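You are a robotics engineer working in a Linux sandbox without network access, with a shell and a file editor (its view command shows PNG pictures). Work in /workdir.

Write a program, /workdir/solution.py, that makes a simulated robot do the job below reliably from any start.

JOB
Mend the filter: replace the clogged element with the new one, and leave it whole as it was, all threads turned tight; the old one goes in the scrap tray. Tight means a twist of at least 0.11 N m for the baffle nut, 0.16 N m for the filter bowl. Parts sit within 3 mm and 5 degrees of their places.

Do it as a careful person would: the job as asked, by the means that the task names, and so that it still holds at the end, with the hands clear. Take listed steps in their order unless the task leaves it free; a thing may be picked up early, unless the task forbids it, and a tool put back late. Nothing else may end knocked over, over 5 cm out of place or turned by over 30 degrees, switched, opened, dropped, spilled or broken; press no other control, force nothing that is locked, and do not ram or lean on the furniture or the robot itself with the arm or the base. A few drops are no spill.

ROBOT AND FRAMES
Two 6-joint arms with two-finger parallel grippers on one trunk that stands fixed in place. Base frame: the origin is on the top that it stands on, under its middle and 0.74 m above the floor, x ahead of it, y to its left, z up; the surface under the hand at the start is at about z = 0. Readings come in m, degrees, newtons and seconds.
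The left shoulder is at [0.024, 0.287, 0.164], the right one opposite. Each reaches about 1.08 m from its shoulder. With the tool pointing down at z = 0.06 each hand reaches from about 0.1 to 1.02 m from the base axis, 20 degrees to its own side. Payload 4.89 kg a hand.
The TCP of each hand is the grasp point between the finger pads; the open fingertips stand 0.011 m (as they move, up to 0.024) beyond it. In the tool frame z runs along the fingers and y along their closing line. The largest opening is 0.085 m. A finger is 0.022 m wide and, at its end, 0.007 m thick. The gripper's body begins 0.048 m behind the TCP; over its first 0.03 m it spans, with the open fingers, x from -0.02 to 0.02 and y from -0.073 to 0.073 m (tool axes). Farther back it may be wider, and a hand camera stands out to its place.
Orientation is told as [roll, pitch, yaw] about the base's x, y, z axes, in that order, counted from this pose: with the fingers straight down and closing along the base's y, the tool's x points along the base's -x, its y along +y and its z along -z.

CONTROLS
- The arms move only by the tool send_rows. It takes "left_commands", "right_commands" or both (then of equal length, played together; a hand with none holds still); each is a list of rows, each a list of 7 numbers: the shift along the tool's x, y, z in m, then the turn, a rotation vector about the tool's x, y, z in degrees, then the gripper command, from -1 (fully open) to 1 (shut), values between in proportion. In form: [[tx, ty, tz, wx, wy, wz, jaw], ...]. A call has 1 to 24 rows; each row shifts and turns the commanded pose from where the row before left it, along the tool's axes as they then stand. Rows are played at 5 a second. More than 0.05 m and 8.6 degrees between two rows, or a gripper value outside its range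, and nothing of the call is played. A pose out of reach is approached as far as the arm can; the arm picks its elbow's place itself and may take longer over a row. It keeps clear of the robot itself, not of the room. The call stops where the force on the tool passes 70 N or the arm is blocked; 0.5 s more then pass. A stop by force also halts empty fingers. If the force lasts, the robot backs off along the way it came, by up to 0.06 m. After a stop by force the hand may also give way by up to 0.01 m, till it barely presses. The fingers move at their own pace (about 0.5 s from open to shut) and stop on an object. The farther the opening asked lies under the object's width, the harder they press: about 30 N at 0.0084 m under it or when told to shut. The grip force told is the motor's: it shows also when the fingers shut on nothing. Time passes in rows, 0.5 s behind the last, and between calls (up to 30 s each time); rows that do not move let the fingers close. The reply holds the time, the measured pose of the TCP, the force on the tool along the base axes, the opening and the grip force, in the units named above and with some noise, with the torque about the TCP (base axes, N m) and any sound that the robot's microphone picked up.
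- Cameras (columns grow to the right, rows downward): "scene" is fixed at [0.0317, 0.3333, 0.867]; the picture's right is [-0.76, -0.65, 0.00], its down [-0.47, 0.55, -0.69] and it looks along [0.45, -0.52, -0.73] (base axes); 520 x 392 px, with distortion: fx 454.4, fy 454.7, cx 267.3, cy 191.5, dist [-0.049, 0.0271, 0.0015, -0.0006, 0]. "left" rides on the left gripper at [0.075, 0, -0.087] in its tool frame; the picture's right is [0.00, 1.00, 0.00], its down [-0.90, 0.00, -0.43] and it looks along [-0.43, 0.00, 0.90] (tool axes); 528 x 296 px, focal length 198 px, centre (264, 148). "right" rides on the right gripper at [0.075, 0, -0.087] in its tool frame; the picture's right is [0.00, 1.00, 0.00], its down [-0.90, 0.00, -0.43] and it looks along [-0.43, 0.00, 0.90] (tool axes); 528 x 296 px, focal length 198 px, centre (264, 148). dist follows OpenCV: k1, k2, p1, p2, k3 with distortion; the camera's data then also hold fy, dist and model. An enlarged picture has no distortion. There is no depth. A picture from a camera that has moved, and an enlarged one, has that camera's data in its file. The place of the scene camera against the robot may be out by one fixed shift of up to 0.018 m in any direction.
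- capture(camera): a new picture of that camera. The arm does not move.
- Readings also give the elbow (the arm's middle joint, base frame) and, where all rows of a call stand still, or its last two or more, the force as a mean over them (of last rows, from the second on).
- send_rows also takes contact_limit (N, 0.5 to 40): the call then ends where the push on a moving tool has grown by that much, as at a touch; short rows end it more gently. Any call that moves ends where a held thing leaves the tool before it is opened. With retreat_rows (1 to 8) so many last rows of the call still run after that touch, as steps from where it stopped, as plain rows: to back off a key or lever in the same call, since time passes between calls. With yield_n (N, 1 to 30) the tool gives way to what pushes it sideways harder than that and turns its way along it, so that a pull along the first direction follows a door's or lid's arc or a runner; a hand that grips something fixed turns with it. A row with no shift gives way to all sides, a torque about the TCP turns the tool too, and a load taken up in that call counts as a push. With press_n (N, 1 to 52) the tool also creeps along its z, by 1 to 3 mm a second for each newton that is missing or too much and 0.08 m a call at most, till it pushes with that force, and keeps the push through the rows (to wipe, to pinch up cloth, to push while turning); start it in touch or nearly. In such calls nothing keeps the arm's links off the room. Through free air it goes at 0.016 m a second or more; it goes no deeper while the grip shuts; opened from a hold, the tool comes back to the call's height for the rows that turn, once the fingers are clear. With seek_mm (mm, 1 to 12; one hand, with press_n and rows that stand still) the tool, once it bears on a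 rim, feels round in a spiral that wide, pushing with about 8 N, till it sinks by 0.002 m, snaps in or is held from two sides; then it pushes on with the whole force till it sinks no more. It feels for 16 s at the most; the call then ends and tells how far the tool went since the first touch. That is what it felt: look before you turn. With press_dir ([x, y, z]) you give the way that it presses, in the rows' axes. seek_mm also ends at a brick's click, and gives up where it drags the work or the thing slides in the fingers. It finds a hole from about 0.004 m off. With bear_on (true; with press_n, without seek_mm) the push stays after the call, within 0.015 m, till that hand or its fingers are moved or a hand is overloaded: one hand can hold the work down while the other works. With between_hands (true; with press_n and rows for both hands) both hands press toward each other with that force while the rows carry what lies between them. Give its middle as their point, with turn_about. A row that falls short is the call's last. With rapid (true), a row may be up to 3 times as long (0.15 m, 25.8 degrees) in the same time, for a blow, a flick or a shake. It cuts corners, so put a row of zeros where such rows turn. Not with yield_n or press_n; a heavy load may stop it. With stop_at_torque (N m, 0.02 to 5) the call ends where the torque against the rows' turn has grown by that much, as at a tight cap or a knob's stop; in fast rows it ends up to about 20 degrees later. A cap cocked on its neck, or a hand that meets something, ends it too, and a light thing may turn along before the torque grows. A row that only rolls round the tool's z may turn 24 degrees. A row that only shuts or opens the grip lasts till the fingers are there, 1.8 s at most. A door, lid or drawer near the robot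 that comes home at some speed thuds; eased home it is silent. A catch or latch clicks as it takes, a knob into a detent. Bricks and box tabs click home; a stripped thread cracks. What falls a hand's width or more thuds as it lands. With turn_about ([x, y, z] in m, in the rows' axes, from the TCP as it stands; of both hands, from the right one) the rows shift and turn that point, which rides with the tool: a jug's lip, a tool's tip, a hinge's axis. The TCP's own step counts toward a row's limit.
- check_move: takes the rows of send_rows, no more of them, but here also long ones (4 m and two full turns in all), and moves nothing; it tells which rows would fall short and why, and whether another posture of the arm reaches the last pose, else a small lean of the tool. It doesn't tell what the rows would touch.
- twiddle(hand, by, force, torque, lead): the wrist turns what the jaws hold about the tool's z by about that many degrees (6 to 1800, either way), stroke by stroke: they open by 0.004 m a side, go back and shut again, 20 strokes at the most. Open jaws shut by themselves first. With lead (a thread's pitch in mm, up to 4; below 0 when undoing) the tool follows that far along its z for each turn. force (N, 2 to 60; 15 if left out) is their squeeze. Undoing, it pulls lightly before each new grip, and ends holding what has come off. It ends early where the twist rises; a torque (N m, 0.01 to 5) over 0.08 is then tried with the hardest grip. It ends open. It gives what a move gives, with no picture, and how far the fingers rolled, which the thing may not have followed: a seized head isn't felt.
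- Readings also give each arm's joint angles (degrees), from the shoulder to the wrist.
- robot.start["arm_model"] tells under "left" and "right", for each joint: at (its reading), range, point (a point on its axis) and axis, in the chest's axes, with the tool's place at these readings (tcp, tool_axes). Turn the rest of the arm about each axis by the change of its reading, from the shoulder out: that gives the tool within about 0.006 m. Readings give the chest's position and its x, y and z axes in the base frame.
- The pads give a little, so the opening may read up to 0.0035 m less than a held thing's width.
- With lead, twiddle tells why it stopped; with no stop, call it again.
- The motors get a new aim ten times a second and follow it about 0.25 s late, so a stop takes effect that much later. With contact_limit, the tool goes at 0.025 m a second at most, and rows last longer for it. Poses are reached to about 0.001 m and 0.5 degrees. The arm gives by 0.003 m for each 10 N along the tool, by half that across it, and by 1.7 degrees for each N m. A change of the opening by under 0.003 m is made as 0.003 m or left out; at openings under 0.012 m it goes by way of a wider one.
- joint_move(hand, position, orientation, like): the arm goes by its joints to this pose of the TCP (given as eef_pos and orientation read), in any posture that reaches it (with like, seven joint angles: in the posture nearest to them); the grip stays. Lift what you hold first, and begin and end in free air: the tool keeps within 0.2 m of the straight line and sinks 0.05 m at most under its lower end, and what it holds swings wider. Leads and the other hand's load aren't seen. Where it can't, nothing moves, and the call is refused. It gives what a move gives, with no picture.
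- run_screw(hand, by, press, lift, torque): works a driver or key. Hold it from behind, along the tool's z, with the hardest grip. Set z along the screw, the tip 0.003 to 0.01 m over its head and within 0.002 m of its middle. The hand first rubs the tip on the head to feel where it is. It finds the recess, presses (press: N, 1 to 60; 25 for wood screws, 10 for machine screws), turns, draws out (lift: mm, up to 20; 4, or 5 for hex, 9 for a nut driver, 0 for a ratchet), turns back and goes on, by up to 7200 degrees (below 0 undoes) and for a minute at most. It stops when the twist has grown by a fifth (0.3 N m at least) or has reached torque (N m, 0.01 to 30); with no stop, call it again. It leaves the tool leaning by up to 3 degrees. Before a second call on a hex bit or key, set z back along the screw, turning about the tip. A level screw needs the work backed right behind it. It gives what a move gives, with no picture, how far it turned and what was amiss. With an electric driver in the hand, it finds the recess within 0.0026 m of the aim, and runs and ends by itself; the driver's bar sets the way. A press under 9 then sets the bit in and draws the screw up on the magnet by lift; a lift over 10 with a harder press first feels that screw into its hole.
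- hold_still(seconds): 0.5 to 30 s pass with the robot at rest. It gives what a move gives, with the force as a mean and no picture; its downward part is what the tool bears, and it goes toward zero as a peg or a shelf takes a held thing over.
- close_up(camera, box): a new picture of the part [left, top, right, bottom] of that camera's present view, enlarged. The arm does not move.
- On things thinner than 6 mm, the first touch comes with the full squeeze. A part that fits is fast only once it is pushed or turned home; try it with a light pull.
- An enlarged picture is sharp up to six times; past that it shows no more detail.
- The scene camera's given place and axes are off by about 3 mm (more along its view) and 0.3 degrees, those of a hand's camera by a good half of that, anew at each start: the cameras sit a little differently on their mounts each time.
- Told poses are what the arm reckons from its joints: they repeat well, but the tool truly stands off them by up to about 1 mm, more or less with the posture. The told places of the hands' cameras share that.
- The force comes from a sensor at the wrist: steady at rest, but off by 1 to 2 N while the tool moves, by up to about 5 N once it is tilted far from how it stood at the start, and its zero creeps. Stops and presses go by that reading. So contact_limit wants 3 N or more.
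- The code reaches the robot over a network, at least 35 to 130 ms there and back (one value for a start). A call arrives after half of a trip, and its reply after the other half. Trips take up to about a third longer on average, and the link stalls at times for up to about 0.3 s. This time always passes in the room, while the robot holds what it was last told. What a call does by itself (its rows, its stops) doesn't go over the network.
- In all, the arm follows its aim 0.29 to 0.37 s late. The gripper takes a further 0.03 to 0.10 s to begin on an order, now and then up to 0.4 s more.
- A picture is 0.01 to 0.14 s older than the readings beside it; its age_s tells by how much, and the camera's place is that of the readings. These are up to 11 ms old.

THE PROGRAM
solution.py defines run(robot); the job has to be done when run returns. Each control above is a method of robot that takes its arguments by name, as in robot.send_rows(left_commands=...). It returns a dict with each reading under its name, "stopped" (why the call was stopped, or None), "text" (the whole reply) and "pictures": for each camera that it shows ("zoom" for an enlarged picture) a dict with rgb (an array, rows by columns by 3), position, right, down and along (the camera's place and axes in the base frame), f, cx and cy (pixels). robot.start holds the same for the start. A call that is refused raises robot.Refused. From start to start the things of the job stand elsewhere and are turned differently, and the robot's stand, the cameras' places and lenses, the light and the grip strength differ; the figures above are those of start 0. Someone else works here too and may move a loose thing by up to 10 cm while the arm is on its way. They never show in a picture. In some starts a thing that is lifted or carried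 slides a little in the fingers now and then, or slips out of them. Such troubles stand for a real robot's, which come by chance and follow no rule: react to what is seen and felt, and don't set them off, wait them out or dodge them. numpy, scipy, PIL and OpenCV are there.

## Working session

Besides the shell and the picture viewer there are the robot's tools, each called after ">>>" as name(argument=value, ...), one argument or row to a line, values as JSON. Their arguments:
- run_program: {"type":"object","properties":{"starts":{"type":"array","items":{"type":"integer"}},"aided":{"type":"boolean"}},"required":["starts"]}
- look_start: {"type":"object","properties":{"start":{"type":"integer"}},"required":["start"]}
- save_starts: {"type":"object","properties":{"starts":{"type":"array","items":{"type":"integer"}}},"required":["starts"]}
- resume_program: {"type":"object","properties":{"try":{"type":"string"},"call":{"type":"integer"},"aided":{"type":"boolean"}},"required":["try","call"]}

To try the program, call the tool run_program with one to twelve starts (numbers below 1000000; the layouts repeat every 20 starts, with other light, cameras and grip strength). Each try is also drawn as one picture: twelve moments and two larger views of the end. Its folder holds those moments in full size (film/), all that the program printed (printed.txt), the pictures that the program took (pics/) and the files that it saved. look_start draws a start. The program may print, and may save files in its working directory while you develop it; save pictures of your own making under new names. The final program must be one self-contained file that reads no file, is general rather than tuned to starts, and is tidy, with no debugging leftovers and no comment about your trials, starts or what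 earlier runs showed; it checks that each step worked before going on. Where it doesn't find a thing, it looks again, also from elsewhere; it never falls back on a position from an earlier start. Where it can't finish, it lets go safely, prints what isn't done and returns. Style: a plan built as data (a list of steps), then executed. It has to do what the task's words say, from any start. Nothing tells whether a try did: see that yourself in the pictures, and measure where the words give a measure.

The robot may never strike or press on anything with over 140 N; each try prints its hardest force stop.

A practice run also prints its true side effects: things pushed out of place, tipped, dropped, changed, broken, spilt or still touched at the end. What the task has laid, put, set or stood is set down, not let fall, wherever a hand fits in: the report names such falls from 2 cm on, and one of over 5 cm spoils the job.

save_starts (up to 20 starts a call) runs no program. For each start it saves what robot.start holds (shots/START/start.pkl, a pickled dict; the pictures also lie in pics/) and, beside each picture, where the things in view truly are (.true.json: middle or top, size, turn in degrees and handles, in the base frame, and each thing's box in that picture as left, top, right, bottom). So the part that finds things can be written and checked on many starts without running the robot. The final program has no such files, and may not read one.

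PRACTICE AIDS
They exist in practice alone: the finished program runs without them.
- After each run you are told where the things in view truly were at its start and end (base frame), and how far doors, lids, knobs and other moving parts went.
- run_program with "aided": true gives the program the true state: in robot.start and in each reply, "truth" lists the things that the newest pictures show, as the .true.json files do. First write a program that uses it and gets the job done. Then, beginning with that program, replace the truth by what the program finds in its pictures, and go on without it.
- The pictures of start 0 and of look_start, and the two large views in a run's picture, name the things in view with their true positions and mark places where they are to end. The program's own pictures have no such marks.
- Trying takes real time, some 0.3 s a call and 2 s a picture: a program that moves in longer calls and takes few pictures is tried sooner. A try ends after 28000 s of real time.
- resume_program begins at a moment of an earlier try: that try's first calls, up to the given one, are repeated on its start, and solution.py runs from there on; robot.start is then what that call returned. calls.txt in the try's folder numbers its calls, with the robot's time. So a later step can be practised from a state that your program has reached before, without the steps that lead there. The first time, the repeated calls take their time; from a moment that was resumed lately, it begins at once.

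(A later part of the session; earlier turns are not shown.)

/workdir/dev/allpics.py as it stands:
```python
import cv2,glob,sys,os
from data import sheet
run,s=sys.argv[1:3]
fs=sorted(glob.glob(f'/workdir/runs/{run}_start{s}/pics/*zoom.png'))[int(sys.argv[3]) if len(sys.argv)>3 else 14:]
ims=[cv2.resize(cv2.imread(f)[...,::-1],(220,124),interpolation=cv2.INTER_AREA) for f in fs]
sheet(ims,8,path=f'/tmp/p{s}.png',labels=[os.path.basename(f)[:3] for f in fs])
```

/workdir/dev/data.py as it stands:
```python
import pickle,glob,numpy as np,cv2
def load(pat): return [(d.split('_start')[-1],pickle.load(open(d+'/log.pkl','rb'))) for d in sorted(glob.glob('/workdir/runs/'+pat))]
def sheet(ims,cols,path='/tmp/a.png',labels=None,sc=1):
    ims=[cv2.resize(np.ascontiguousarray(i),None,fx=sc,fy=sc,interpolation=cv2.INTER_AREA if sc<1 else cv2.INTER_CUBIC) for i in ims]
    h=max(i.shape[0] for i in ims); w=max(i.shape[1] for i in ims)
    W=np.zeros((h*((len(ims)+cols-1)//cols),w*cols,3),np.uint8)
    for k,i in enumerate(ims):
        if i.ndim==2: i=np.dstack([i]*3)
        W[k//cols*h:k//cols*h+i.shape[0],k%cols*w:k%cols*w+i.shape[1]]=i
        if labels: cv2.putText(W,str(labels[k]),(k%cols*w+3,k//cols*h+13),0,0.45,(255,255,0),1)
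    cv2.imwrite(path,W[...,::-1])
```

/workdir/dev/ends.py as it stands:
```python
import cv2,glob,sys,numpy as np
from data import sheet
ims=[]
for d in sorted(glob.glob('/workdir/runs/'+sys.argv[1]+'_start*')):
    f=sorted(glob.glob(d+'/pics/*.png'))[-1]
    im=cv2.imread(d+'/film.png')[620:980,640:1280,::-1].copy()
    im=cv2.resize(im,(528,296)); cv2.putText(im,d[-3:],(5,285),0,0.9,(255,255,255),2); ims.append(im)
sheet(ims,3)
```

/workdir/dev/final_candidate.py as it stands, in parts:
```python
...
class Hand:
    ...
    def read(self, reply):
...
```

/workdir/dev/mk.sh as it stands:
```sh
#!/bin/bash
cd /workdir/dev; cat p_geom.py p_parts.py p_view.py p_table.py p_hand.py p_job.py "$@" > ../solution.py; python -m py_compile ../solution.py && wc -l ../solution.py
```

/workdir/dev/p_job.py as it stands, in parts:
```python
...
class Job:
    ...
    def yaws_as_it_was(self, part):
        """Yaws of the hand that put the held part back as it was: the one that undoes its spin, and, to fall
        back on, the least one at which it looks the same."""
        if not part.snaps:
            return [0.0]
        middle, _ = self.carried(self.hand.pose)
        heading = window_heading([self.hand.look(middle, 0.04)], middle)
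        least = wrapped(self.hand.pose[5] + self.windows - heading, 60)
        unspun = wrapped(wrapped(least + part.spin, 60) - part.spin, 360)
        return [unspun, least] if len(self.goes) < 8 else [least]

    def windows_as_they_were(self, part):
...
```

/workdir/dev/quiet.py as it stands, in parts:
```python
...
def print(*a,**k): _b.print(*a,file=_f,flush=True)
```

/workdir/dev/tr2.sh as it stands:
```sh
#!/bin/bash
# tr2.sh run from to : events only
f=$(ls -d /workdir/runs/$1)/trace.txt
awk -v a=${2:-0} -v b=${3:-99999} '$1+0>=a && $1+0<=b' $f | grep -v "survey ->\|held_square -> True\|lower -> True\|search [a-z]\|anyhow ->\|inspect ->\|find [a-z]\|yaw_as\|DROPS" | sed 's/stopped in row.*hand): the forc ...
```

```bash
cd /workdir/dev && W=170 ./tr2.sh 045_start238 975; python - <<'E'
import pickle
L=pickle.load(open('/workdir/runs/045_start238/log.pkl','rb')) if False else None
class U(pickle.Unpickler):
    def find_class(s,m,n):
        try: return super().find_class(m,n)
        except Exception: return type(n,(),{})
L=U(open('/workdir/runs/045_start238/log.pkl','rb')).load()
for e in L:
    if e['t']>975:
        for t in e['truth']:
            if t['name']=='bowl guard' and 'centre' in t:
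                key=[k for k in t if 'turn' in k or 'yaw' in k][0]
                print(round(e['t']),e['tag'],e['a'].round(1),t['centre'],t[key],t['tilt'])
E
```

```text
 977.0 confirm -> [0.2974 -0.0503 0.0807] err [-0.6 -0.3 -0.3] tilt 0/0 q 0.80
 977.0 carry_out put_on fitted guard
 977.0 pick_up guard
 977.0 FORCED yaw -165
 977.0 noreach# 1 right hand would fall short: row 9, 10, 11, 12, 13, 14 (row 9: joint 6 at its end (1 is at the shoulder); short by 0.001 m and 14.0 degrees; another p
 977.0 noreach# 11 right hand would fall short: row 10, 11, 12, 13, 14 (row 10: joint 6 at its end (1 is at the shoulder); short by 0.002 m and 10.0 degrees; another pos
 984.9 approach -> ([0.1793 -0.0505 0.048 0. 0. -120.] 0.071) 
 987.0 confirm -> [0.1794 -0.0505 0.029] err [0.4 -0.5 -0.] tilt 0/0 q 0.82
 989.1 confirm -> [0.1794 -0.0505 0.029] err [0.4 -0.5 -0.] tilt 0/0 q 0.84
 999.7 close_on -> True 
1002.5 measure_load -> True [-0. 0.1 19.2] [-0. 0. -1.] err [-0.5 0. -0.6] tilt 0/0 q 0.81
1003.7 WINDOWS 1 -29.5
1003.7 yaws_as_it_was -> [-120. 0.] 
1010.6 measure_load -> True [-0. 0. 19.3] [-0. 0. -1.] err [-0.7 -0.1 0.2] tilt 0/0 q 0.79
1010.6 slide_on guard
1024.5 STOP send_rows touch [0.2981, -0.0507, 0.086] [-1.2, 0.4, 1.2]
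1024.5 slide_on -> True 
1032.5 STOP send_rows touch [0.2982, -0.0498, 0.1149] [-2.2, -0.9, 4.8]
1032.5 SOUND heard: snap
1034.8 snap_home -> True tight True
1035.8 confirm -> [0.2977 -0.0505 0.0648] err [-0.3 -0.5 -0.2] tilt 0/0 q 0.75
1059.3 WINDOWS 4 -26.0
1059.3 windows_as_they_were -> False 
1059.3 pick_up guard
1065.2 approach -> ([0.2977 -0.0505 0.0838 0. 0. 0.] 0.071) 
1083.2 close_on -> True 
1084.9 SOUND heard: pop
1084.9 park
1086.0 measure_load -> True [-0.1 0.1 31.2] [-0.02 0. -1.] err [-0. -0.5 1.2] tilt 1/0 q 0.51
1092.5 approach -> ([0.1799 -0.0501 0.0608 0. -0. 0.] 0.071) 
1095.5 STOP send_rows touch [0.1795, -0.0508, 0.0612] [-0.8, 0.1, 1.6]
1099.1 confirm -> [0.1794 -0.0506 0.029] err [0.4 -0.6 0.] tilt 0/0 q 0.85
1099.1 pick_up guard
1099.1 FORCED yaw -165
1105.4 approach -> ([0.1794 -0.0506 0.048 0. 0. -75.] 0.071) 
1107.4 confirm -> [0.1793 -0.0509 0.029] err [0.3 -0.9 -0.] tilt 0/0 q 0.76
1108.7 confirm -> [0.1793 -0.0509 0.029] err [0.3 -0.9 -0.] tilt 0/0 q 0.77
1118.3 close_on -> True 
1121.1 measure_load -> True [0.5 -0. 18.7] [0. 0. -1.] err [0.1 -0.7 -0.5] tilt 0/0 q 0.76
1122.3 WINDOWS 1 -24.5
1122.3 yaws_as_it_was -> [-80. -20.] 
1128.3 measure_load -> True [0.5 0. 18.8] [0. -0. -1.] err [0.1 -0.4 -0.4] tilt 0/0 q 0.69
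1128.3 slide_on guard
1139.2 STOP send_rows touch [0.2976, -0.0511, 0.0852] [-0.8, -0.1, 2.2]
1139.2 slide_on -> True 
1148.3 STOP send_rows touch [0.2979, -0.0502, 0.1151] [-2.9, 0.5, 6.1]
1148.3 SOUND heard: snap
1151.0 snap_home -> True tight True
1152.1 confirm -> [0.2978 -0.0505 0.0647] err [-0.2 -0.5 -0.3] tilt 0/0 q 0.68
1174.7 WINDOWS 4 29.5
1174.7 windows_as_they_were -> True 
1177.5 END cpu 18 pics 73
977 confirm [ -0.3  -0.6 -34.3] [0.179, -0.05, 0.029] -90.0 0
987 confirm [ 2.000e-01 -1.000e-01 -1.197e+02] [0.179, -0.05, 0.029] -90.0 0
989 confirm [ 2.000e-01 -1.000e-01 -1.197e+02] [0.179, -0.05, 0.029] -90.0 0
1002 measure_load [ 1.0e-01 -1.0e-01 -1.2e+02] [0.18, -0.051, 0.044] -90.0 0
1004 ? [ 1.0e-01 -1.0e-01 -1.2e+02] [0.18, -0.051, 0.044] -90.0 0
1011 measure_load [ 1.0e-01 -1.0e-01 -1.2e+02] [0.298, -0.05, 0.172] -87.0 0
1036 confirm [-1.0e-01  2.0e-01 -1.2e+02] [0.298, -0.05, 0.065] -87.0 0
1041 ? [-0.1 -0.1 -0.1] [0.298, -0.05, 0.065] -87.0 0
1046 ? [ 0.1  0.  89.8] [0.298, -0.05, 0.065] -87.0 0
1050 ? [  0.3  -0.2 180. ] [0.298, -0.05, 0.065] -87.0 0
1059 ? [ -0.1  -0.3 -89.7] [0.298, -0.05, 0.065] -87.0 0
1086 measure_load [-0.2  0.   0. ] [0.298, -0.05, 0.066] -86.0 0
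1099 confirm [-0.2  0.   0. ] [0.179, -0.05, 0.029] -86.0 0
1107 confirm [  0.   0. -75.] [0.179, -0.05, 0.029] -86.0 0
1109 confirm [  0.   0. -75.] [0.179, -0.05, 0.029] -86.0 0
1121 measure_load [  0.   0. -75.] [0.179, -0.05, 0.044] -86.0 0
1122 ? [  0.   0. -75.] [0.179, -0.05, 0.044] -86.0 0
1128 measure_load [  0.    0.  -79.8] [0.298, -0.05, 0.172] -91.0 0
1152 confirm [ -0.1   0.1 -79.7] [0.298, -0.05, 0.065] -91.0 0
1156 ? [ 0.1 -0.1 -0.3] [0.298, -0.05, 0.065] -91.0 0
1161 ? [ 0.  -0.2 89.9] [0.298, -0.05, 0.065] -91.0 0
1165 ? [-1.000e-01 -1.000e-01  1.796e+02] [0.298, -0.05, 0.065] -91.0 0
1175 ? [  0.2  -0.3 -90.1] [0.298, -0.05, 0.065] -91.0 0
```

```bash
cd /workdir/dev && python - <<'E'
f='p_job.py'; s=open(f).read()
a='''        """Yaws of the hand that put the held part back as it was: the one that undoes its spin, and, to fall
        back on, the least one at which it looks the same."""
'''
b='''        """Yaws of the hand that put the held part back as it was: those that undo its spin either way round,
        and, to fall back on, the least one at which it looks the same."""
'''
assert a in s; s=s.replace(a,b)
a="        return [unspun, least] if len(self.goes) < 8 else [least]\n"
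b="        return [unspun, unspun % 360, least] if len(self.goes) < 8 else [least]\n"
assert a in s; s=s.replace(a,b); open(f,'w').write(s)
E
./mk.sh; grep -n -i "trace\|truth\|FORCED\|pickle\|open(" ../solution.py; awk 'length>120' ../solution.py | wc -l; python -m pyflakes ../solution.py 2>/dev/null; diff final_candidate.py ../solution.py; md5sum ../solution.py
```

```text
1374 ../solution.py
0
91a92,95
> def wrapped(angle, period):
>     return (angle + period / 2) % period - period / 2
> 
> 
181a186
>     spin: float = 0.0           # how far the hand has turned it in carrying it; while held, less the hand's yaw
951a957,961
>     def note_release(self):
>         if self.held:
>             self.held.spin += self.hand.pose[5]
>         self.held = None
> 
954c964
<             self.held = None
---
>             self.note_release()
1060a1071
>         part.spin -= self.hand.pose[5]
1091c1102
<         self.held = None
---
>         self.note_release()
1162a1174,1180
>     def over_stud(self, part, yaw):
>         """The pose from which the held part is lowered onto the filter."""
>         stack = self.obstacles(part)[apart(self.table.cells, self.filter.middle) < 0.02].max()
>         offset = self.carried(pose_of((0, 0, 0), yaw))[0]
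>         height = stack + 0.018 + part.shape.height / 2 - offset[2]
>         return pose_of(at_height(self.filter.middle if part.pitch else self.filter.middle - offset, height), yaw)
> 
1211,1212c1229,1231
<     def yaw_as_it_was(self, part):
<         """The yaw of the hand at which the held part looks as it did at the start."""
---
>     def yaws_as_it_was(self, part):
>         """Yaws of the hand that put the held part back as it was: those that undo its spin either way round,
>         and, to fall back on, the least one at which it looks the same."""
1214c1233
<             return 0.0
---
>             return [0.0]
1217c1236,1238
<         return (self.hand.pose[5] + self.windows - heading + 30) % 60 - 30
---
>         least = wrapped(self.hand.pose[5] + self.windows - heading, 60)
>         unspun = wrapped(wrapped(least + part.spin, 60) - part.spin, 360)
>         return [unspun, unspun % 360, least] if len(self.goes) < 8 else [least]
1221c1242
<         return abs((self.windows - heading + 30) % 60 - 30) < 3
---
>         return abs(wrapped(self.windows - heading, 60)) < 3
1263,1268c1284
<         stack = self.obstacles(part)[apart(self.table.cells, self.filter.middle) < 0.02].max()
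<         yaw = self.yaw_as_it_was(part)
<         offset = self.carried(pose_of((0, 0, 0), yaw))[0]
<         height = stack + 0.018 + part.shape.height / 2 - offset[2]
<         above = at_height(self.filter.middle if part.pitch else self.filter.middle - offset, height)
<         if not self.travel(pose_of(above, yaw)):
---
>         if not any(self.travel(self.over_stud(part, yaw)) for yaw in self.yaws_as_it_was(part)):
a872627404af9f78e3a657526baf926e  ../solution.py
```

>>> run_program(
  starts=[240,241,242,243,244,245,246,247,248,249,250,251],
)

```text
start 240: the program ran to its end; ended at 976 s after 354 calls; force stops 0; side effects: none; picture: runs/046_start240/film.png
truly, at the start (base frame, m): new element middle [0.287, -0.059, 0.018], turned -81.0 degrees; filter bowl middle [0.348, -0.1, 0.081], turned -90.0 degrees; bowl guard middle [0.348, -0.1, 0.065], turned -90.0 degrees; scrap tray top [0.335, 0.103, 0.004], turned -90.0 degrees; pallet leaflet middle [0.627, -0.55, 0.133], turned -90.0 degrees; filter leaflet middle [0.588, -0.074, 0.133], turned -94.0 degrees; pallet plate middle [0.318, -0.35, 0.022], turned -86.0 degrees; scrap tray middle [0.335, 0.103, 0.015], turned -90.0 degrees
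truly, at the end (base frame, m): filter bowl middle [0.348, -0.1, 0.081], turned -86.0 degrees; bowl guard middle [0.348, -0.1, 0.065], turned -90.0 degrees; clogged element middle [0.336, 0.099, 0.022], turned -90.0 degrees; scrap tray top [0.335, 0.103, 0.004], turned -90.0 degrees; filter leaflet middle [0.588, -0.074, 0.133], turned -94.0 degrees; scrap tray middle [0.335, 0.103, 0.015], turned -90.0 degrees; pallet plate middle [0.318, -0.35, 0.022], turned -86.0 degrees
The filter is mended.

start 241: the program ran to its end; ended at 1002 s after 405 calls; force stops 0; side effects: none; picture: runs/046_start241/film.png
truly, at the start (base frame, m): new element middle [0.26, -0.125, 0.018], turned -101.0 degrees; filter bowl middle [0.348, -0.1, 0.081], turned -90.0 degrees; bowl guard middle [0.348, -0.1, 0.065], turned -90.0 degrees; scrap tray top [0.309, 0.121, 0.004], turned -65.0 degrees; pallet leaflet middle [0.627, -0.55, 0.133], turned -90.0 degrees; filter leaflet middle [0.539, -0.071, 0.133], turned -92.0 degrees; pallet plate middle [0.318, -0.35, 0.022], turned -86.0 degrees; scrap tray middle [0.309, 0.121, 0.015], turned -65.0 degrees
truly, at the end (base frame, m): filter bowl middle [0.348, -0.1, 0.081], turned -84.0 degrees; bowl guard middle [0.348, -0.1, 0.065], turned -90.0 degrees; clogged element middle [0.306, 0.121, 0.022], turned -60.0 degrees; scrap tray top [0.309, 0.121, 0.004], turned -65.0 degrees; filter leaflet middle [0.539, -0.071, 0.133], turned -92.0 degrees; scrap tray middle [0.309, 0.121, 0.015], turned -65.0 degrees; pallet plate middle [0.318, -0.35, 0.022], turned -86.0 degrees
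The filter is mended.

start 242: the program ran to its end; ended at 979 s after 377 calls; force stops 0; side effects: none; picture: runs/046_start242/film.png
truly, at the start (base frame, m): new element middle [0.337, -0.08, 0.018], turned 45.0 degrees; filter bowl middle [0.348, 0.0, 0.081], turned -90.0 degrees; bowl guard middle [0.348, 0.0, 0.065], turned -90.0 degrees; scrap tray top [0.281, 0.171, 0.004], turned -54.0 degrees; filter leaflet middle [0.606, 0.007, 0.133], turned -97.0 degrees; pallet leaflet middle [0.627, -0.45, 0.133], turned -90.0 degrees; pallet plate middle [0.318, -0.25, 0.022], turned -86.0 degrees; scrap tray middle [0.281, 0.171, 0.015], turned -54.0 degrees
truly, at the end (base frame, m): new element middle [0.349, 0.0, 0.063], turned 135.0 degrees; filter bowl middle [0.348, 0.0, 0.081], turned -90.0 degrees; bowl guard middle [0.348, 0.0, 0.065], turned -90.0 degrees; clogged element middle [0.28, 0.171, 0.022], turned -60.0 degrees; scrap tray top [0.281, 0.171, 0.004], turned -54.0 degrees; filter leaflet middle [0.606, 0.007, 0.133], turned -97.0 degrees; scrap tray middle [0.281, 0.171, 0.015], turned -54.0 degrees; pallet plate middle [0.318, -0.25, 0.022], turned -86.0 degrees
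The filter is mended.

start 243: the program ran to its end; ended at 998 s after 350 calls; force stops 0; side effects: none; picture: runs/046_start243/film.png
truly, at the start (base frame, m): new element middle [0.369, -0.033, 0.018], turned 80.0 degrees; filter bowl middle [0.348, 0.05, 0.081], turned -90.0 degrees; bowl guard middle [0.348, 0.05, 0.065], turned -90.0 degrees; scrap tray top [0.314, 0.212, 0.004], turned -118.0 degrees; filter leaflet middle [0.585, 0.133, 0.133], turned -89.0 degrees; pallet plate middle [0.318, -0.2, 0.022], turned -86.0 degrees; scrap tray middle [0.314, 0.212, 0.015], turned -118.0 degrees
truly, at the end (base frame, m): new element middle [0.348, 0.05, 0.063], turned 169.0 degrees; filter bowl middle [0.348, 0.05, 0.081], turned -102.0 degrees; bowl guard middle [0.348, 0.05, 0.065], turned -90.0 degrees; clogged element middle [0.312, 0.208, 0.022], turned -90.0 degrees; scrap tray top [0.314, 0.212, 0.004], turned -118.0 degrees; filter leaflet middle [0.585, 0.133, 0.133], turned -89.0 degrees; scrap tray middle [0.314, 0.212, 0.015], turned -118.0 degrees; pallet plate middle [0.318, -0.2, 0.022], turned -86.0 degrees
The filter is mended.

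start 244: the program ran to its end; ended at 1059 s after 402 calls; force stops 0; side effects: none; picture: runs/046_start244/film.png
truly, at the start (base frame, m): new element middle [0.357, -0.122, 0.018], turned -100.0 degrees; filter bowl middle [0.298, -0.05, 0.081], turned -90.0 degrees; bowl guard middle [0.298, -0.05, 0.065], turned -90.0 degrees; scrap tray top [0.289, 0.158, 0.004], turned -91.0 degrees; pallet leaflet middle [0.577, -0.5, 0.133], turned -90.0 degrees; filter leaflet middle [0.523, -0.016, 0.133], turned -92.0 degrees; pallet plate middle [0.268, -0.3, 0.022], turned -86.0 degrees; scrap tray middle [0.289, 0.158, 0.015], turned -91.0 degrees
truly, at the end (base frame, m): new element middle [0.297, -0.05, 0.063], turned -161.0 degrees; filter bowl middle [0.298, -0.05, 0.081], turned 166.0 degrees; bowl guard middle [0.298, -0.05, 0.065], turned -90.0 degrees; clogged element middle [0.29, 0.152, 0.022], turned -90.0 degrees; scrap tray top [0.289, 0.158, 0.004], turned -91.0 degrees; filter leaflet middle [0.523, -0.016, 0.133], turned -92.0 degrees; scrap tray middle [0.289, 0.158, 0.015], turned -91.0 degrees; pallet plate middle [0.268, -0.3, 0.022], turned -86.0 degrees
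The filter is mended.

start 245: the program ran to its end; ended at 989 s after 355 calls; force stops 0; side effects: none; picture: runs/046_start245/film.png
truly, at the start (base frame, m): new element middle [0.31, -0.116, 0.018], turned -152.0 degrees; filter bowl middle [0.348, -0.05, 0.081], turned -90.0 degrees; bowl guard middle [0.348, -0.05, 0.065], turned -90.0 degrees; scrap tray top [0.203, 0.026, 0.004], turned -94.0 degrees; pallet leaflet middle [0.627, -0.5, 0.133], turned -90.0 degrees; filter leaflet middle [0.543, 0.024, 0.133], turned -99.0 degrees; pallet plate middle [0.318, -0.3, 0.022], turned -86.0 degrees
truly, at the end (base frame, m): filter bowl middle [0.348, -0.05, 0.081], turned -104.0 degrees; bowl guard middle [0.348, -0.05, 0.065], turned -90.0 degrees; clogged element middle [0.201, 0.024, 0.022], turned -90.0 degrees; scrap tray top [0.203, 0.026, 0.004], turned -94.0 degrees; filter leaflet middle [0.543, 0.024, 0.133], turned -99.0 degrees; scrap tray middle [0.203, 0.026, 0.015], turned -94.0 degrees; pallet plate middle [0.318, -0.3, 0.022], turned -86.0 degrees
The filter is mended.

start 246: the program ran to its end; ended at 1024 s after 370 calls; force stops 0; side effects: none; picture: runs/046_start246/film.png
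truly, at the start (base frame, m): filter bowl middle [0.348, 0.05, 0.081], turned -90.0 degrees; bowl guard middle [0.348, 0.05, 0.065], turned -90.0 degrees; scrap tray top [0.233, 0.123, 0.004], turned -109.0 degrees; filter leaflet middle [0.535, 0.135, 0.133], turned -99.0 degrees; pallet leaflet middle [0.627, -0.4, 0.133], turned -90.0 degrees; pallet plate middle [0.318, -0.2, 0.022], turned -86.0 degrees
truly, at the end (base frame, m): filter bowl middle [0.348, 0.05, 0.081], turned -131.0 degrees; bowl guard middle [0.348, 0.05, 0.065], turned -89.0 degrees; clogged element middle [0.234, 0.124, 0.022], turned -90.0 degrees; scrap tray top [0.233, 0.123, 0.004], turned -109.0 degrees; filter leaflet middle [0.535, 0.135, 0.133], turned -99.0 degrees; scrap tray middle [0.233, 0.123, 0.015], turned -109.0 degrees; pallet plate middle [0.318, -0.2, 0.022], turned -86.0 degrees
The filter is mended.

start 247: the program ran to its end; ended at 1075 s after 488 calls; force stops 0; side effects: none; picture: runs/046_start247/film.png
truly, at the start (base frame, m): new element middle [0.239, -0.183, 0.018], turned -17.0 degrees; filter bowl middle [0.298, -0.05, 0.081], turned -90.0 degrees; bowl guard middle [0.298, -0.05, 0.065], turned -90.0 degrees; filter leaflet middle [0.501, -0.056, 0.133], turned -91.0 degrees; pallet leaflet middle [0.576, -0.5, 0.133], turned -90.0 degrees; pallet plate middle [0.268, -0.3, 0.022], turned -86.0 degrees; scrap tray middle [0.263, 0.162, 0.015], turned -64.0 degrees
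truly, at the end (base frame, m): filter bowl middle [0.298, -0.05, 0.081], turned -122.0 degrees; bowl guard middle [0.298, -0.05, 0.065], turned -90.0 degrees; filter leaflet middle [0.501, -0.056, 0.133], turned -91.0 degrees; scrap tray middle [0.263, 0.162, 0.015], turned -64.0 degrees; pallet plate middle [0.268, -0.3, 0.022], turned -86.0 degrees
The filter is mended.

start 248: the program ran to its end; ended at 962 s after 362 calls; force stops 0; side effects: none; picture: runs/046_start248/film.png
truly, at the start (base frame, m): new element middle [0.322, 0.015, 0.018], turned 64.0 degrees; filter bowl middle [0.298, -0.05, 0.081], turned -90.0 degrees; bowl guard middle [0.298, -0.05, 0.065], turned -90.0 degrees; filter leaflet middle [0.521, -0.009, 0.133], turned -99.0 degrees; pallet leaflet middle [0.577, -0.5, 0.133], turned -90.0 degrees; pallet plate middle [0.268, -0.3, 0.022], turned -86.0 degrees; pallet foot middle [0.198, -0.46, 0.021], turned -90.0 degrees
truly, at the end (base frame, m): filter bowl middle [0.298, -0.05, 0.081], turned -86.0 degrees; bowl guard middle [0.298, -0.05, 0.065], turned -89.0 degrees; clogged element middle [0.146, 0.051, 0.022], turned -120.0 degrees; scrap tray top [0.144, 0.053, 0.004], turned -101.0 degrees; filter leaflet middle [0.521, -0.009, 0.133], turned -99.0 degrees; scrap tray middle [0.144, 0.053, 0.015], turned -101.0 degrees; pallet plate middle [0.268, -0.3, 0.022], turned -86.0 degrees
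The filter is mended.

start 249: the program ran to its end; ended at 950 s after 357 calls; force stops 0; side effects: none; picture: runs/046_start249/film.png
truly, at the start (base frame, m): new element middle [0.304, -0.117, 0.018], turned 106.0 degrees; filter bowl middle [0.348, -0.05, 0.081], turned -90.0 degrees; bowl guard middle [0.348, -0.05, 0.065], turned -90.0 degrees; scrap tray top [0.26, 0.1, 0.004], turned -109.0 degrees; filter leaflet middle [0.563, 0.066, 0.133], turned -88.0 degrees; pallet leaflet middle [0.626, -0.5, 0.133], turned -90.0 degrees; pallet plate middle [0.318, -0.3, 0.022], turned -86.0 degrees
truly, at the end (base frame, m): filter bowl middle [0.348, -0.05, 0.081], turned -11.0 degrees; bowl guard middle [0.348, -0.05, 0.065], turned -90.0 degrees; clogged element middle [0.259, 0.098, 0.022], turned -90.0 degrees; scrap tray top [0.26, 0.1, 0.004], turned -109.0 degrees; filter leaflet middle [0.563, 0.066, 0.133], turned -88.0 degrees; scrap tray middle [0.26, 0.1, 0.015], turned -109.0 degrees; pallet plate middle [0.318, -0.3, 0.022], turned -86.0 degrees
The filter is mended.

start 250: the program ran to its end; ended at 1036 s after 374 calls; force stops 0; side effects: none; picture: runs/046_start250/film.png
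truly, at the start (base frame, m): new element middle [0.28, -0.129, 0.018], turned 62.0 degrees; filter bowl middle [0.298, -0.05, 0.081], turned -90.0 degrees; bowl guard middle [0.298, -0.05, 0.065], turned -90.0 degrees; scrap tray top [0.134, 0.066, 0.004], turned -101.0 degrees; pallet leaflet middle [0.576, -0.5, 0.133], turned -90.0 degrees; filter leaflet middle [0.487, -0.018, 0.133], turned -92.0 degrees; pallet plate middle [0.268, -0.3, 0.022], turned -86.0 degrees
truly, at the end (base frame, m): filter bowl middle [0.298, -0.05, 0.081], turned -86.0 degrees; bowl guard middle [0.298, -0.05, 0.065], turned -90.0 degrees; clogged element middle [0.134, 0.064, 0.022], turned -120.0 degrees; scrap tray top [0.134, 0.066, 0.004], turned -101.0 degrees; filter leaflet middle [0.487, -0.018, 0.133], turned -92.0 degrees; scrap tray middle [0.134, 0.066, 0.015], turned -101.0 degrees; pallet plate middle [0.268, -0.3, 0.022], turned -86.0 degrees
The filter is mended.

start 251: the program ran to its end; ended at 1018 s after 355 calls; force stops 0; side effects: none; picture: runs/046_start251/film.png
truly, at the start (base frame, m): new element middle [0.238, -0.071, 0.018], turned 97.0 degrees; filter bowl middle [0.348, 0.0, 0.081], turned -90.0 degrees; bowl guard middle [0.348, 0.0, 0.065], turned -90.0 degrees; scrap tray top [0.381, 0.191, 0.004], turned -87.0 degrees; filter leaflet middle [0.577, 0.05, 0.133], turned -81.0 degrees; pallet leaflet middle [0.627, -0.45, 0.133], turned -90.0 degrees; pallet plate middle [0.318, -0.25, 0.022], turned -86.0 degrees; scrap tray middle [0.381, 0.191, 0.015], turned -87.0 degrees
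truly, at the end (base frame, m): filter bowl middle [0.348, 0.0, 0.081], turned -100.0 degrees; bowl guard middle [0.348, 0.0, 0.065], turned -89.0 degrees; clogged element middle [0.378, 0.184, 0.022], turned -90.0 degrees; scrap tray top [0.381, 0.191, 0.004], turned -87.0 degrees; filter leaflet middle [0.577, 0.05, 0.133], turned -81.0 degrees; scrap tray middle [0.381, 0.191, 0.015], turned -87.0 degrees; pallet plate middle [0.318, -0.25, 0.022], turned -86.0 degrees
The filter is mended.
```

```bash
cd /workdir/dev && for s in 240 241 242 243 244 245 246 247 248 249 250 251; do echo $s $(ls ../runs/046_start$s/pics/*zoom.png | wc -l); python allpics.py 046 $s; done; python ends.py 046
```

```text
240 50
241 61
242 50
243 50
244 55
245 50
246 50
247 66
248 50
249 50
250 50
251 50
```

View /tmp/p247.png

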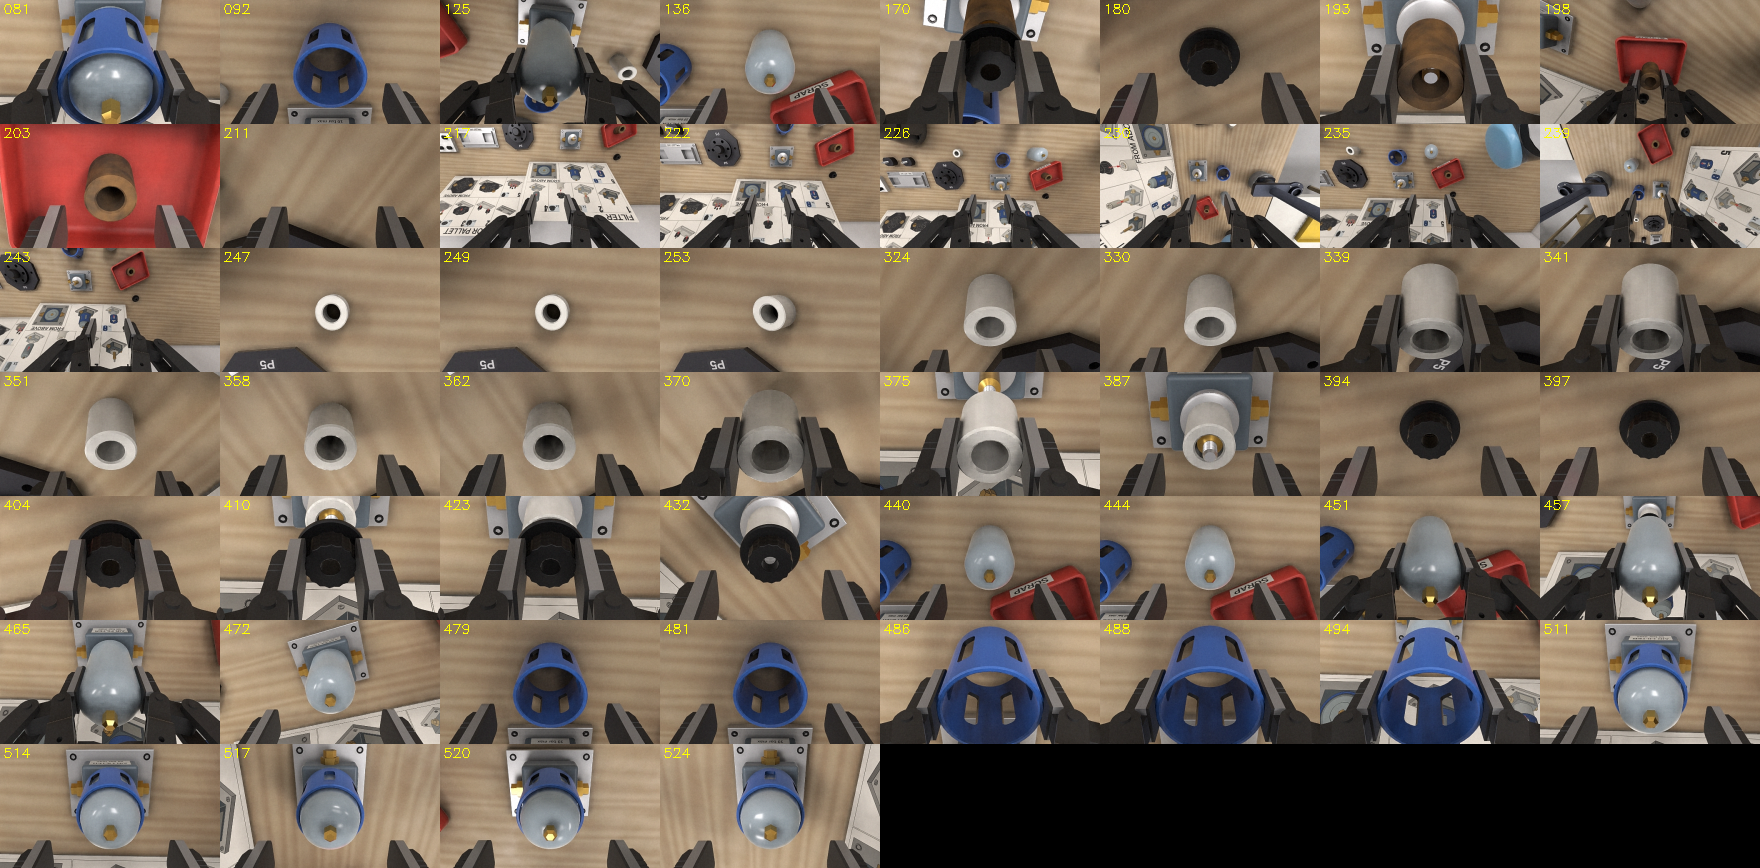

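View /tmp/a.png

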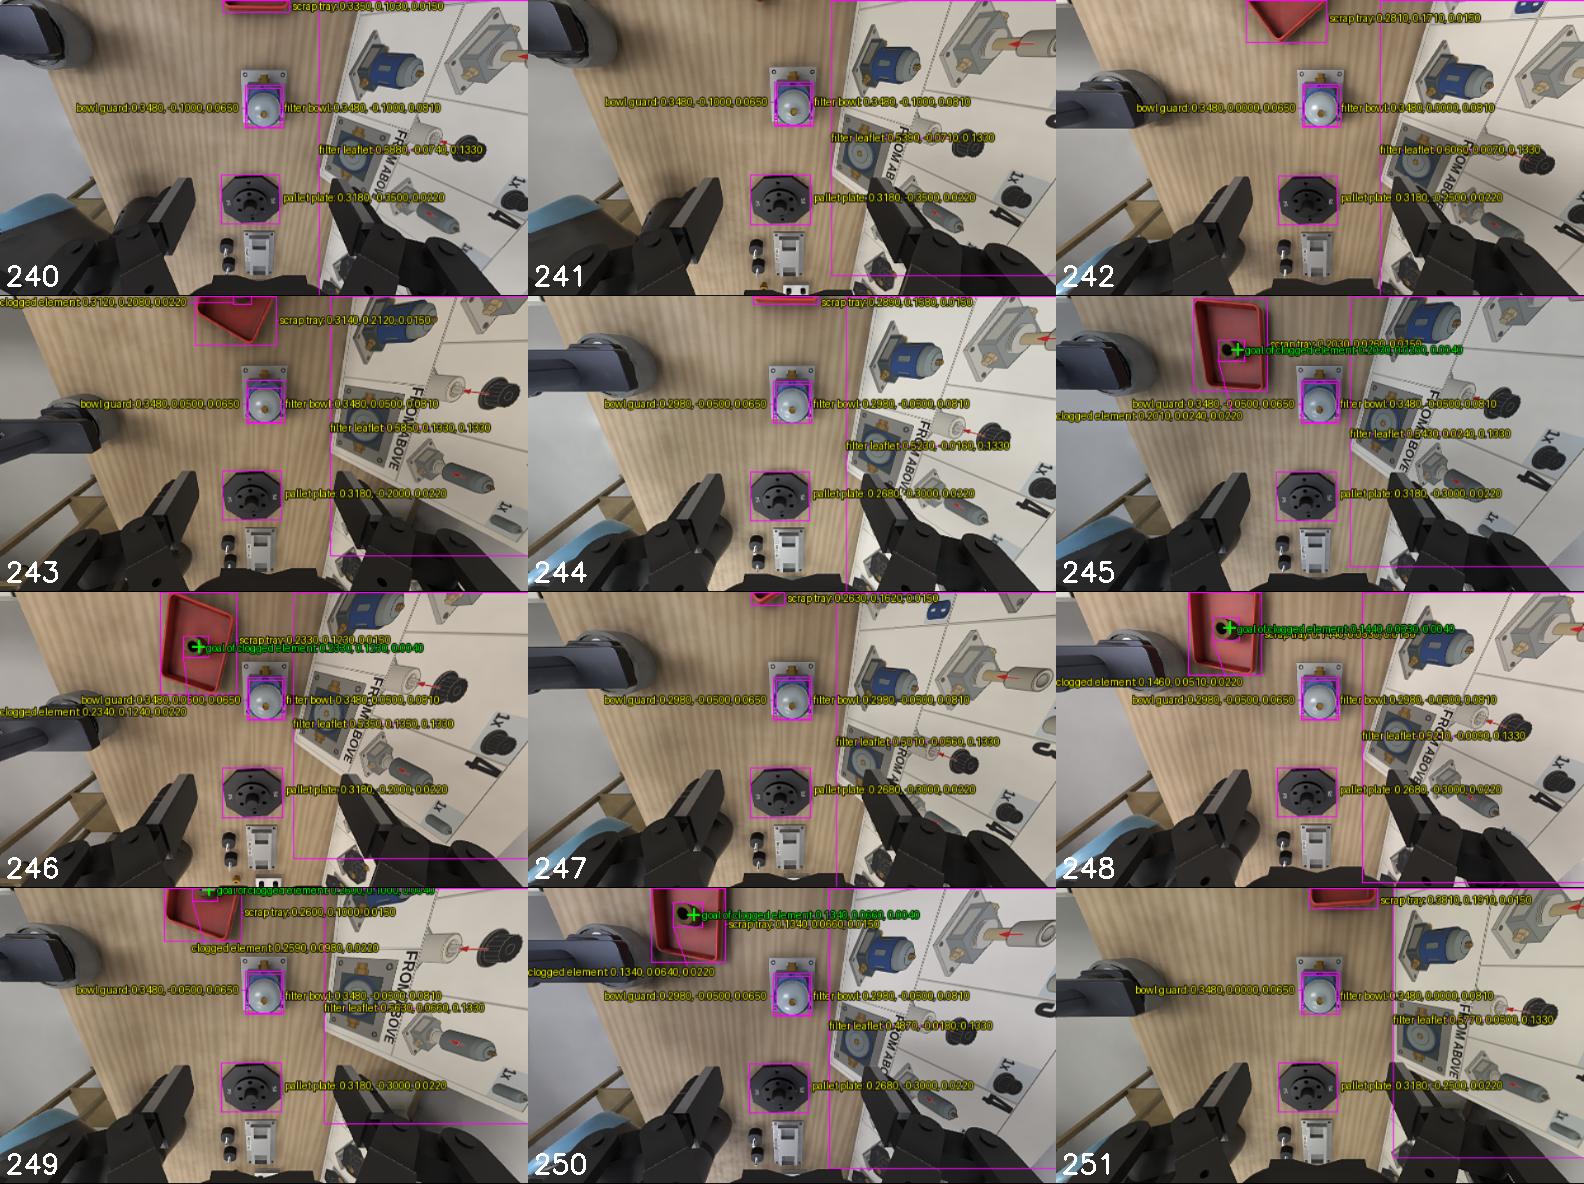

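>>> run_program(
  starts=[252,253,254,255,256,257,258,259],
)

```text
start 252: the program ran to its end; ended at 1098 s after 462 calls; force stops 0; side effects: none; picture: runs/047_start252/film.png
truly, at the start (base frame, m): new element middle [0.235, -0.091, 0.018], turned 55.0 degrees; filter bowl middle [0.348, 0.0, 0.081], turned -90.0 degrees; bowl guard middle [0.348, 0.0, 0.065], turned -90.0 degrees; scrap tray top [0.259, 0.171, 0.004], turned -102.0 degrees; filter leaflet middle [0.577, 0.103, 0.133], turned -89.0 degrees; scrap tray middle [0.259, 0.171, 0.015], turned -102.0 degrees; pallet leaflet middle [0.627, -0.45, 0.133], turned -90.0 degrees; pallet plate middle [0.318, -0.25, 0.022], turned -86.0 degrees
truly, at the end (base frame, m): filter bowl middle [0.348, 0.0, 0.081], turned -74.0 degrees; bowl guard middle [0.348, 0.0, 0.065], turned -89.0 degrees; clogged element middle [0.26, 0.167, 0.022], turned -90.0 degrees; scrap tray top [0.259, 0.171, 0.004], turned -102.0 degrees; filter leaflet middle [0.577, 0.103, 0.133], turned -89.0 degrees; scrap tray middle [0.259, 0.171, 0.015], turned -102.0 degrees; pallet plate middle [0.318, -0.25, 0.022], turned -86.0 degrees
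The filter is mended.

start 253: the program ran to its end; ended at 1015 s after 363 calls; force stops 0; side effects: none; picture: runs/047_start253/film.png
truly, at the start (base frame, m): new element middle [0.277, -0.137, 0.018], turned 135.0 degrees; filter bowl middle [0.298, -0.05, 0.081], turned -90.0 degrees; bowl guard middle [0.298, -0.05, 0.065], turned -90.0 degrees; scrap tray top [0.267, 0.105, 0.004], turned -109.0 degrees; filter leaflet middle [0.499, 0.076, 0.133], turned -95.0 degrees; pallet leaflet middle [0.576, -0.5, 0.133], turned -90.0 degrees
truly, at the end (base frame, m): filter bowl middle [0.298, -0.05, 0.081], turned -59.0 degrees; bowl guard middle [0.298, -0.05, 0.065], turned -90.0 degrees; clogged element middle [0.266, 0.103, 0.022], turned -90.0 degrees; scrap tray top [0.267, 0.105, 0.004], turned -109.0 degrees; filter leaflet middle [0.499, 0.076, 0.133], turned -95.0 degrees; scrap tray middle [0.267, 0.105, 0.015], turned -109.0 degrees; pallet plate middle [0.268, -0.3, 0.022], turned -86.0 degrees
The filter is mended.

start 254: the program ran to its end; ended at 1027 s after 414 calls; force stops 0; side effects: none; picture: runs/047_start254/film.png
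truly, at the start (base frame, m): new element middle [0.235, -0.14, 0.018], turned -164.0 degrees; filter bowl middle [0.298, 0.0, 0.081], turned -90.0 degrees; bowl guard middle [0.298, 0.0, 0.065], turned -90.0 degrees; scrap tray top [0.188, 0.131, 0.004], turned -129.0 degrees; filter leaflet middle [0.525, 0.113, 0.133], turned -75.0 degrees; pallet leaflet middle [0.577, -0.45, 0.133], turned -90.0 degrees
truly, at the end (base frame, m): filter bowl middle [0.298, 0.0, 0.081], turned -88.0 degrees; bowl guard middle [0.298, 0.0, 0.065], turned -90.0 degrees; clogged element middle [0.191, 0.13, 0.022], turned -120.0 degrees; scrap tray top [0.188, 0.131, 0.004], turned -129.0 degrees; filter leaflet middle [0.525, 0.113, 0.133], turned -75.0 degrees; scrap tray middle [0.188, 0.131, 0.015], turned -129.0 degrees; pallet plate middle [0.268, -0.25, 0.022], turned -86.0 degrees
The filter is mended.

start 255: the program ran to its end; ended at 1072 s after 415 calls; force stops 0; side effects: none; picture: runs/047_start255/film.png
truly, at the start (base frame, m): new element middle [0.391, -0.226, 0.018], turned 39.0 degrees; filter bowl middle [0.348, -0.15, 0.081], turned -90.0 degrees; bowl guard middle [0.348, -0.15, 0.065], turned -90.0 degrees; filter leaflet middle [0.633, -0.07, 0.133], turned -91.0 degrees; pallet leaflet middle [0.627, -0.6, 0.133], turned -90.0 degrees; pallet foot middle [0.248, -0.56, 0.021], turned -90.0 degrees; pallet plate middle [0.318, -0.4, 0.022], turned -86.0 degrees; pallet foot middle [0.248, -0.64, 0.021], turned -90.0 degrees; pad holder middle [0.358, -0.79, 0.007], turned -90.0 degrees
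truly, at the end (base frame, m): new element middle [0.348, -0.15, 0.063], turned 100.0 degrees; filter bowl middle [0.348, -0.15, 0.081], turned -81.0 degrees; bowl guard middle [0.348, -0.15, 0.065], turned -90.0 degrees; clogged element middle [0.179, -0.114, 0.022], turned -90.0 degrees; scrap tray top [0.181, -0.114, 0.004], turned 65.0 degrees; scrap tray middle [0.181, -0.114, 0.015], turned 65.0 degrees; filter leaflet middle [0.633, -0.07, 0.133], turned -91.0 degrees; pallet plate middle [0.318, -0.4, 0.022], turned -86.0 degrees
The filter is mended.

start 256: the program ran to its end; ended at 999 s after 358 calls; force stops 0; side effects: none; picture: runs/047_start256/film.png
truly, at the start (base frame, m): new element middle [0.195, -0.09, 0.018], turned 132.0 degrees; filter bowl middle [0.298, -0.1, 0.081], turned -90.0 degrees; bowl guard middle [0.298, -0.1, 0.065], turned -90.0 degrees; scrap tray top [0.198, 0.086, 0.004], turned -88.0 degrees; filter leaflet middle [0.55, 0.022, 0.133], turned -92.0 degrees; pallet leaflet middle [0.576, -0.55, 0.133], turned -90.0 degrees
truly, at the end (base frame, m): filter bowl middle [0.298, -0.1, 0.081], turned -115.0 degrees; bowl guard middle [0.298, -0.1, 0.065], turned -91.0 degrees; filter leaflet middle [0.55, 0.022, 0.133], turned -92.0 degrees; scrap tray middle [0.198, 0.086, 0.015], turned -88.0 degrees; pallet plate middle [0.268, -0.35, 0.022], turned -86.0 degrees
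The filter is mended.

start 257: the program ran to its end; ended at 1040 s after 446 calls; force stops 0; side effects: none; picture: runs/047_start257/film.png
truly, at the start (base frame, m): new element middle [0.216, -0.192, 0.018], turned -71.0 degrees; filter bowl middle [0.248, -0.1, 0.081], turned -90.0 degrees; bowl guard middle [0.248, -0.1, 0.065], turned -90.0 degrees; scrap tray top [0.103, -0.17, 0.004], turned 92.0 degrees; pallet leaflet middle [0.526, -0.55, 0.133], turned -90.0 degrees; filter leaflet middle [0.47, -0.089, 0.133], turned -100.0 degrees
truly, at the end (base frame, m): filter bowl middle [0.248, -0.1, 0.081], turned -80.0 degrees; bowl guard middle [0.248, -0.1, 0.065], turned -90.0 degrees; clogged element middle [0.108, -0.17, 0.022], turned -120.0 degrees; scrap tray top [0.103, -0.17, 0.004], turned 92.0 degrees; filter leaflet middle [0.47, -0.089, 0.133], turned -100.0 degrees; scrap tray middle [0.103, -0.17, 0.015], turned 92.0 degrees; pallet plate middle [0.218, -0.35, 0.022], turned -86.0 degrees
The filter is mended.

start 258: the program ran to its end; ended at 976 s after 360 calls; force stops 0; side effects: none; picture: runs/047_start258/film.png
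truly, at the start (base frame, m): new element middle [0.218, -0.151, 0.018], turned -13.0 degrees; filter bowl middle [0.298, -0.05, 0.081], turned -90.0 degrees; bowl guard middle [0.298, -0.05, 0.065], turned -90.0 degrees; scrap tray top [0.307, 0.105, 0.004], turned -61.0 degrees; filter leaflet middle [0.532, -0.039, 0.133], turned -98.0 degrees; pallet leaflet middle [0.576, -0.5, 0.133], turned -90.0 degrees; pallet plate middle [0.268, -0.3, 0.022], turned -86.0 degrees; scrap tray middle [0.307, 0.105, 0.015], turned -61.0 degrees
truly, at the end (base frame, m): filter bowl middle [0.298, -0.05, 0.081], turned -86.0 degrees; bowl guard middle [0.298, -0.05, 0.065], turned -90.0 degrees; clogged element middle [0.306, 0.106, 0.022], turned -90.0 degrees; scrap tray top [0.307, 0.105, 0.004], turned -61.0 degrees; filter leaflet middle [0.532, -0.039, 0.133], turned -98.0 degrees; scrap tray middle [0.307, 0.105, 0.015], turned -61.0 degrees; pallet plate middle [0.268, -0.3, 0.022], turned -86.0 degrees
The filter is mended.

start 259: the program ran to its end; ended at 1357 s after 616 calls; force stops 0; side effects: none; picture: runs/047_start259/film.png
truly, at the start (base frame, m): filter bowl middle [0.348, 0.0, 0.081], turned -90.0 degrees; bowl guard middle [0.348, 0.0, 0.065], turned -90.0 degrees; scrap tray top [0.309, 0.18, 0.004], turned -58.0 degrees; filter leaflet middle [0.552, 0.029, 0.133], turned -91.0 degrees; pallet plate middle [0.318, -0.25, 0.022], turned -86.0 degrees; pallet leaflet middle [0.627, -0.45, 0.133], turned -90.0 degrees; scrap tray middle [0.309, 0.18, 0.015], turned -58.0 degrees
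truly, at the end (base frame, m): filter bowl middle [0.348, 0.0, 0.081], turned -166.0 degrees; bowl guard middle [0.348, 0.0, 0.065], turned -90.0 degrees; clogged element middle [0.31, 0.179, 0.022], turned -81.0 degrees; scrap tray top [0.309, 0.18, 0.004], turned -58.0 degrees; filter leaflet middle [0.552, 0.029, 0.133], turned -91.0 degrees; scrap tray middle [0.309, 0.18, 0.015], turned -58.0 degrees; pallet plate middle [0.318, -0.25, 0.022], turned -86.0 degrees
The filter is mended.
```

```bash
cd /workdir/dev && for s in 252 253 254 255 256 257 258 259; do echo $s $(ls ../runs/047_start$s/pics/*zoom.png | wc -l); python allpics.py 047 $s; done; python ends.py 047; md5sum ../solution.py ../runs/046_start240/solution.py ../runs/047_start259/solution.py
```

```text
252 70
253 50
254 56
255 64
256 50
257 64
258 50
259 91
a872627404af9f78e3a657526baf926e  ../solution.py
a872627404af9f78e3a657526baf926e  ../runs/046_start240/solution.py
a872627404af9f78e3a657526baf926e  ../runs/047_start259/solution.py
```

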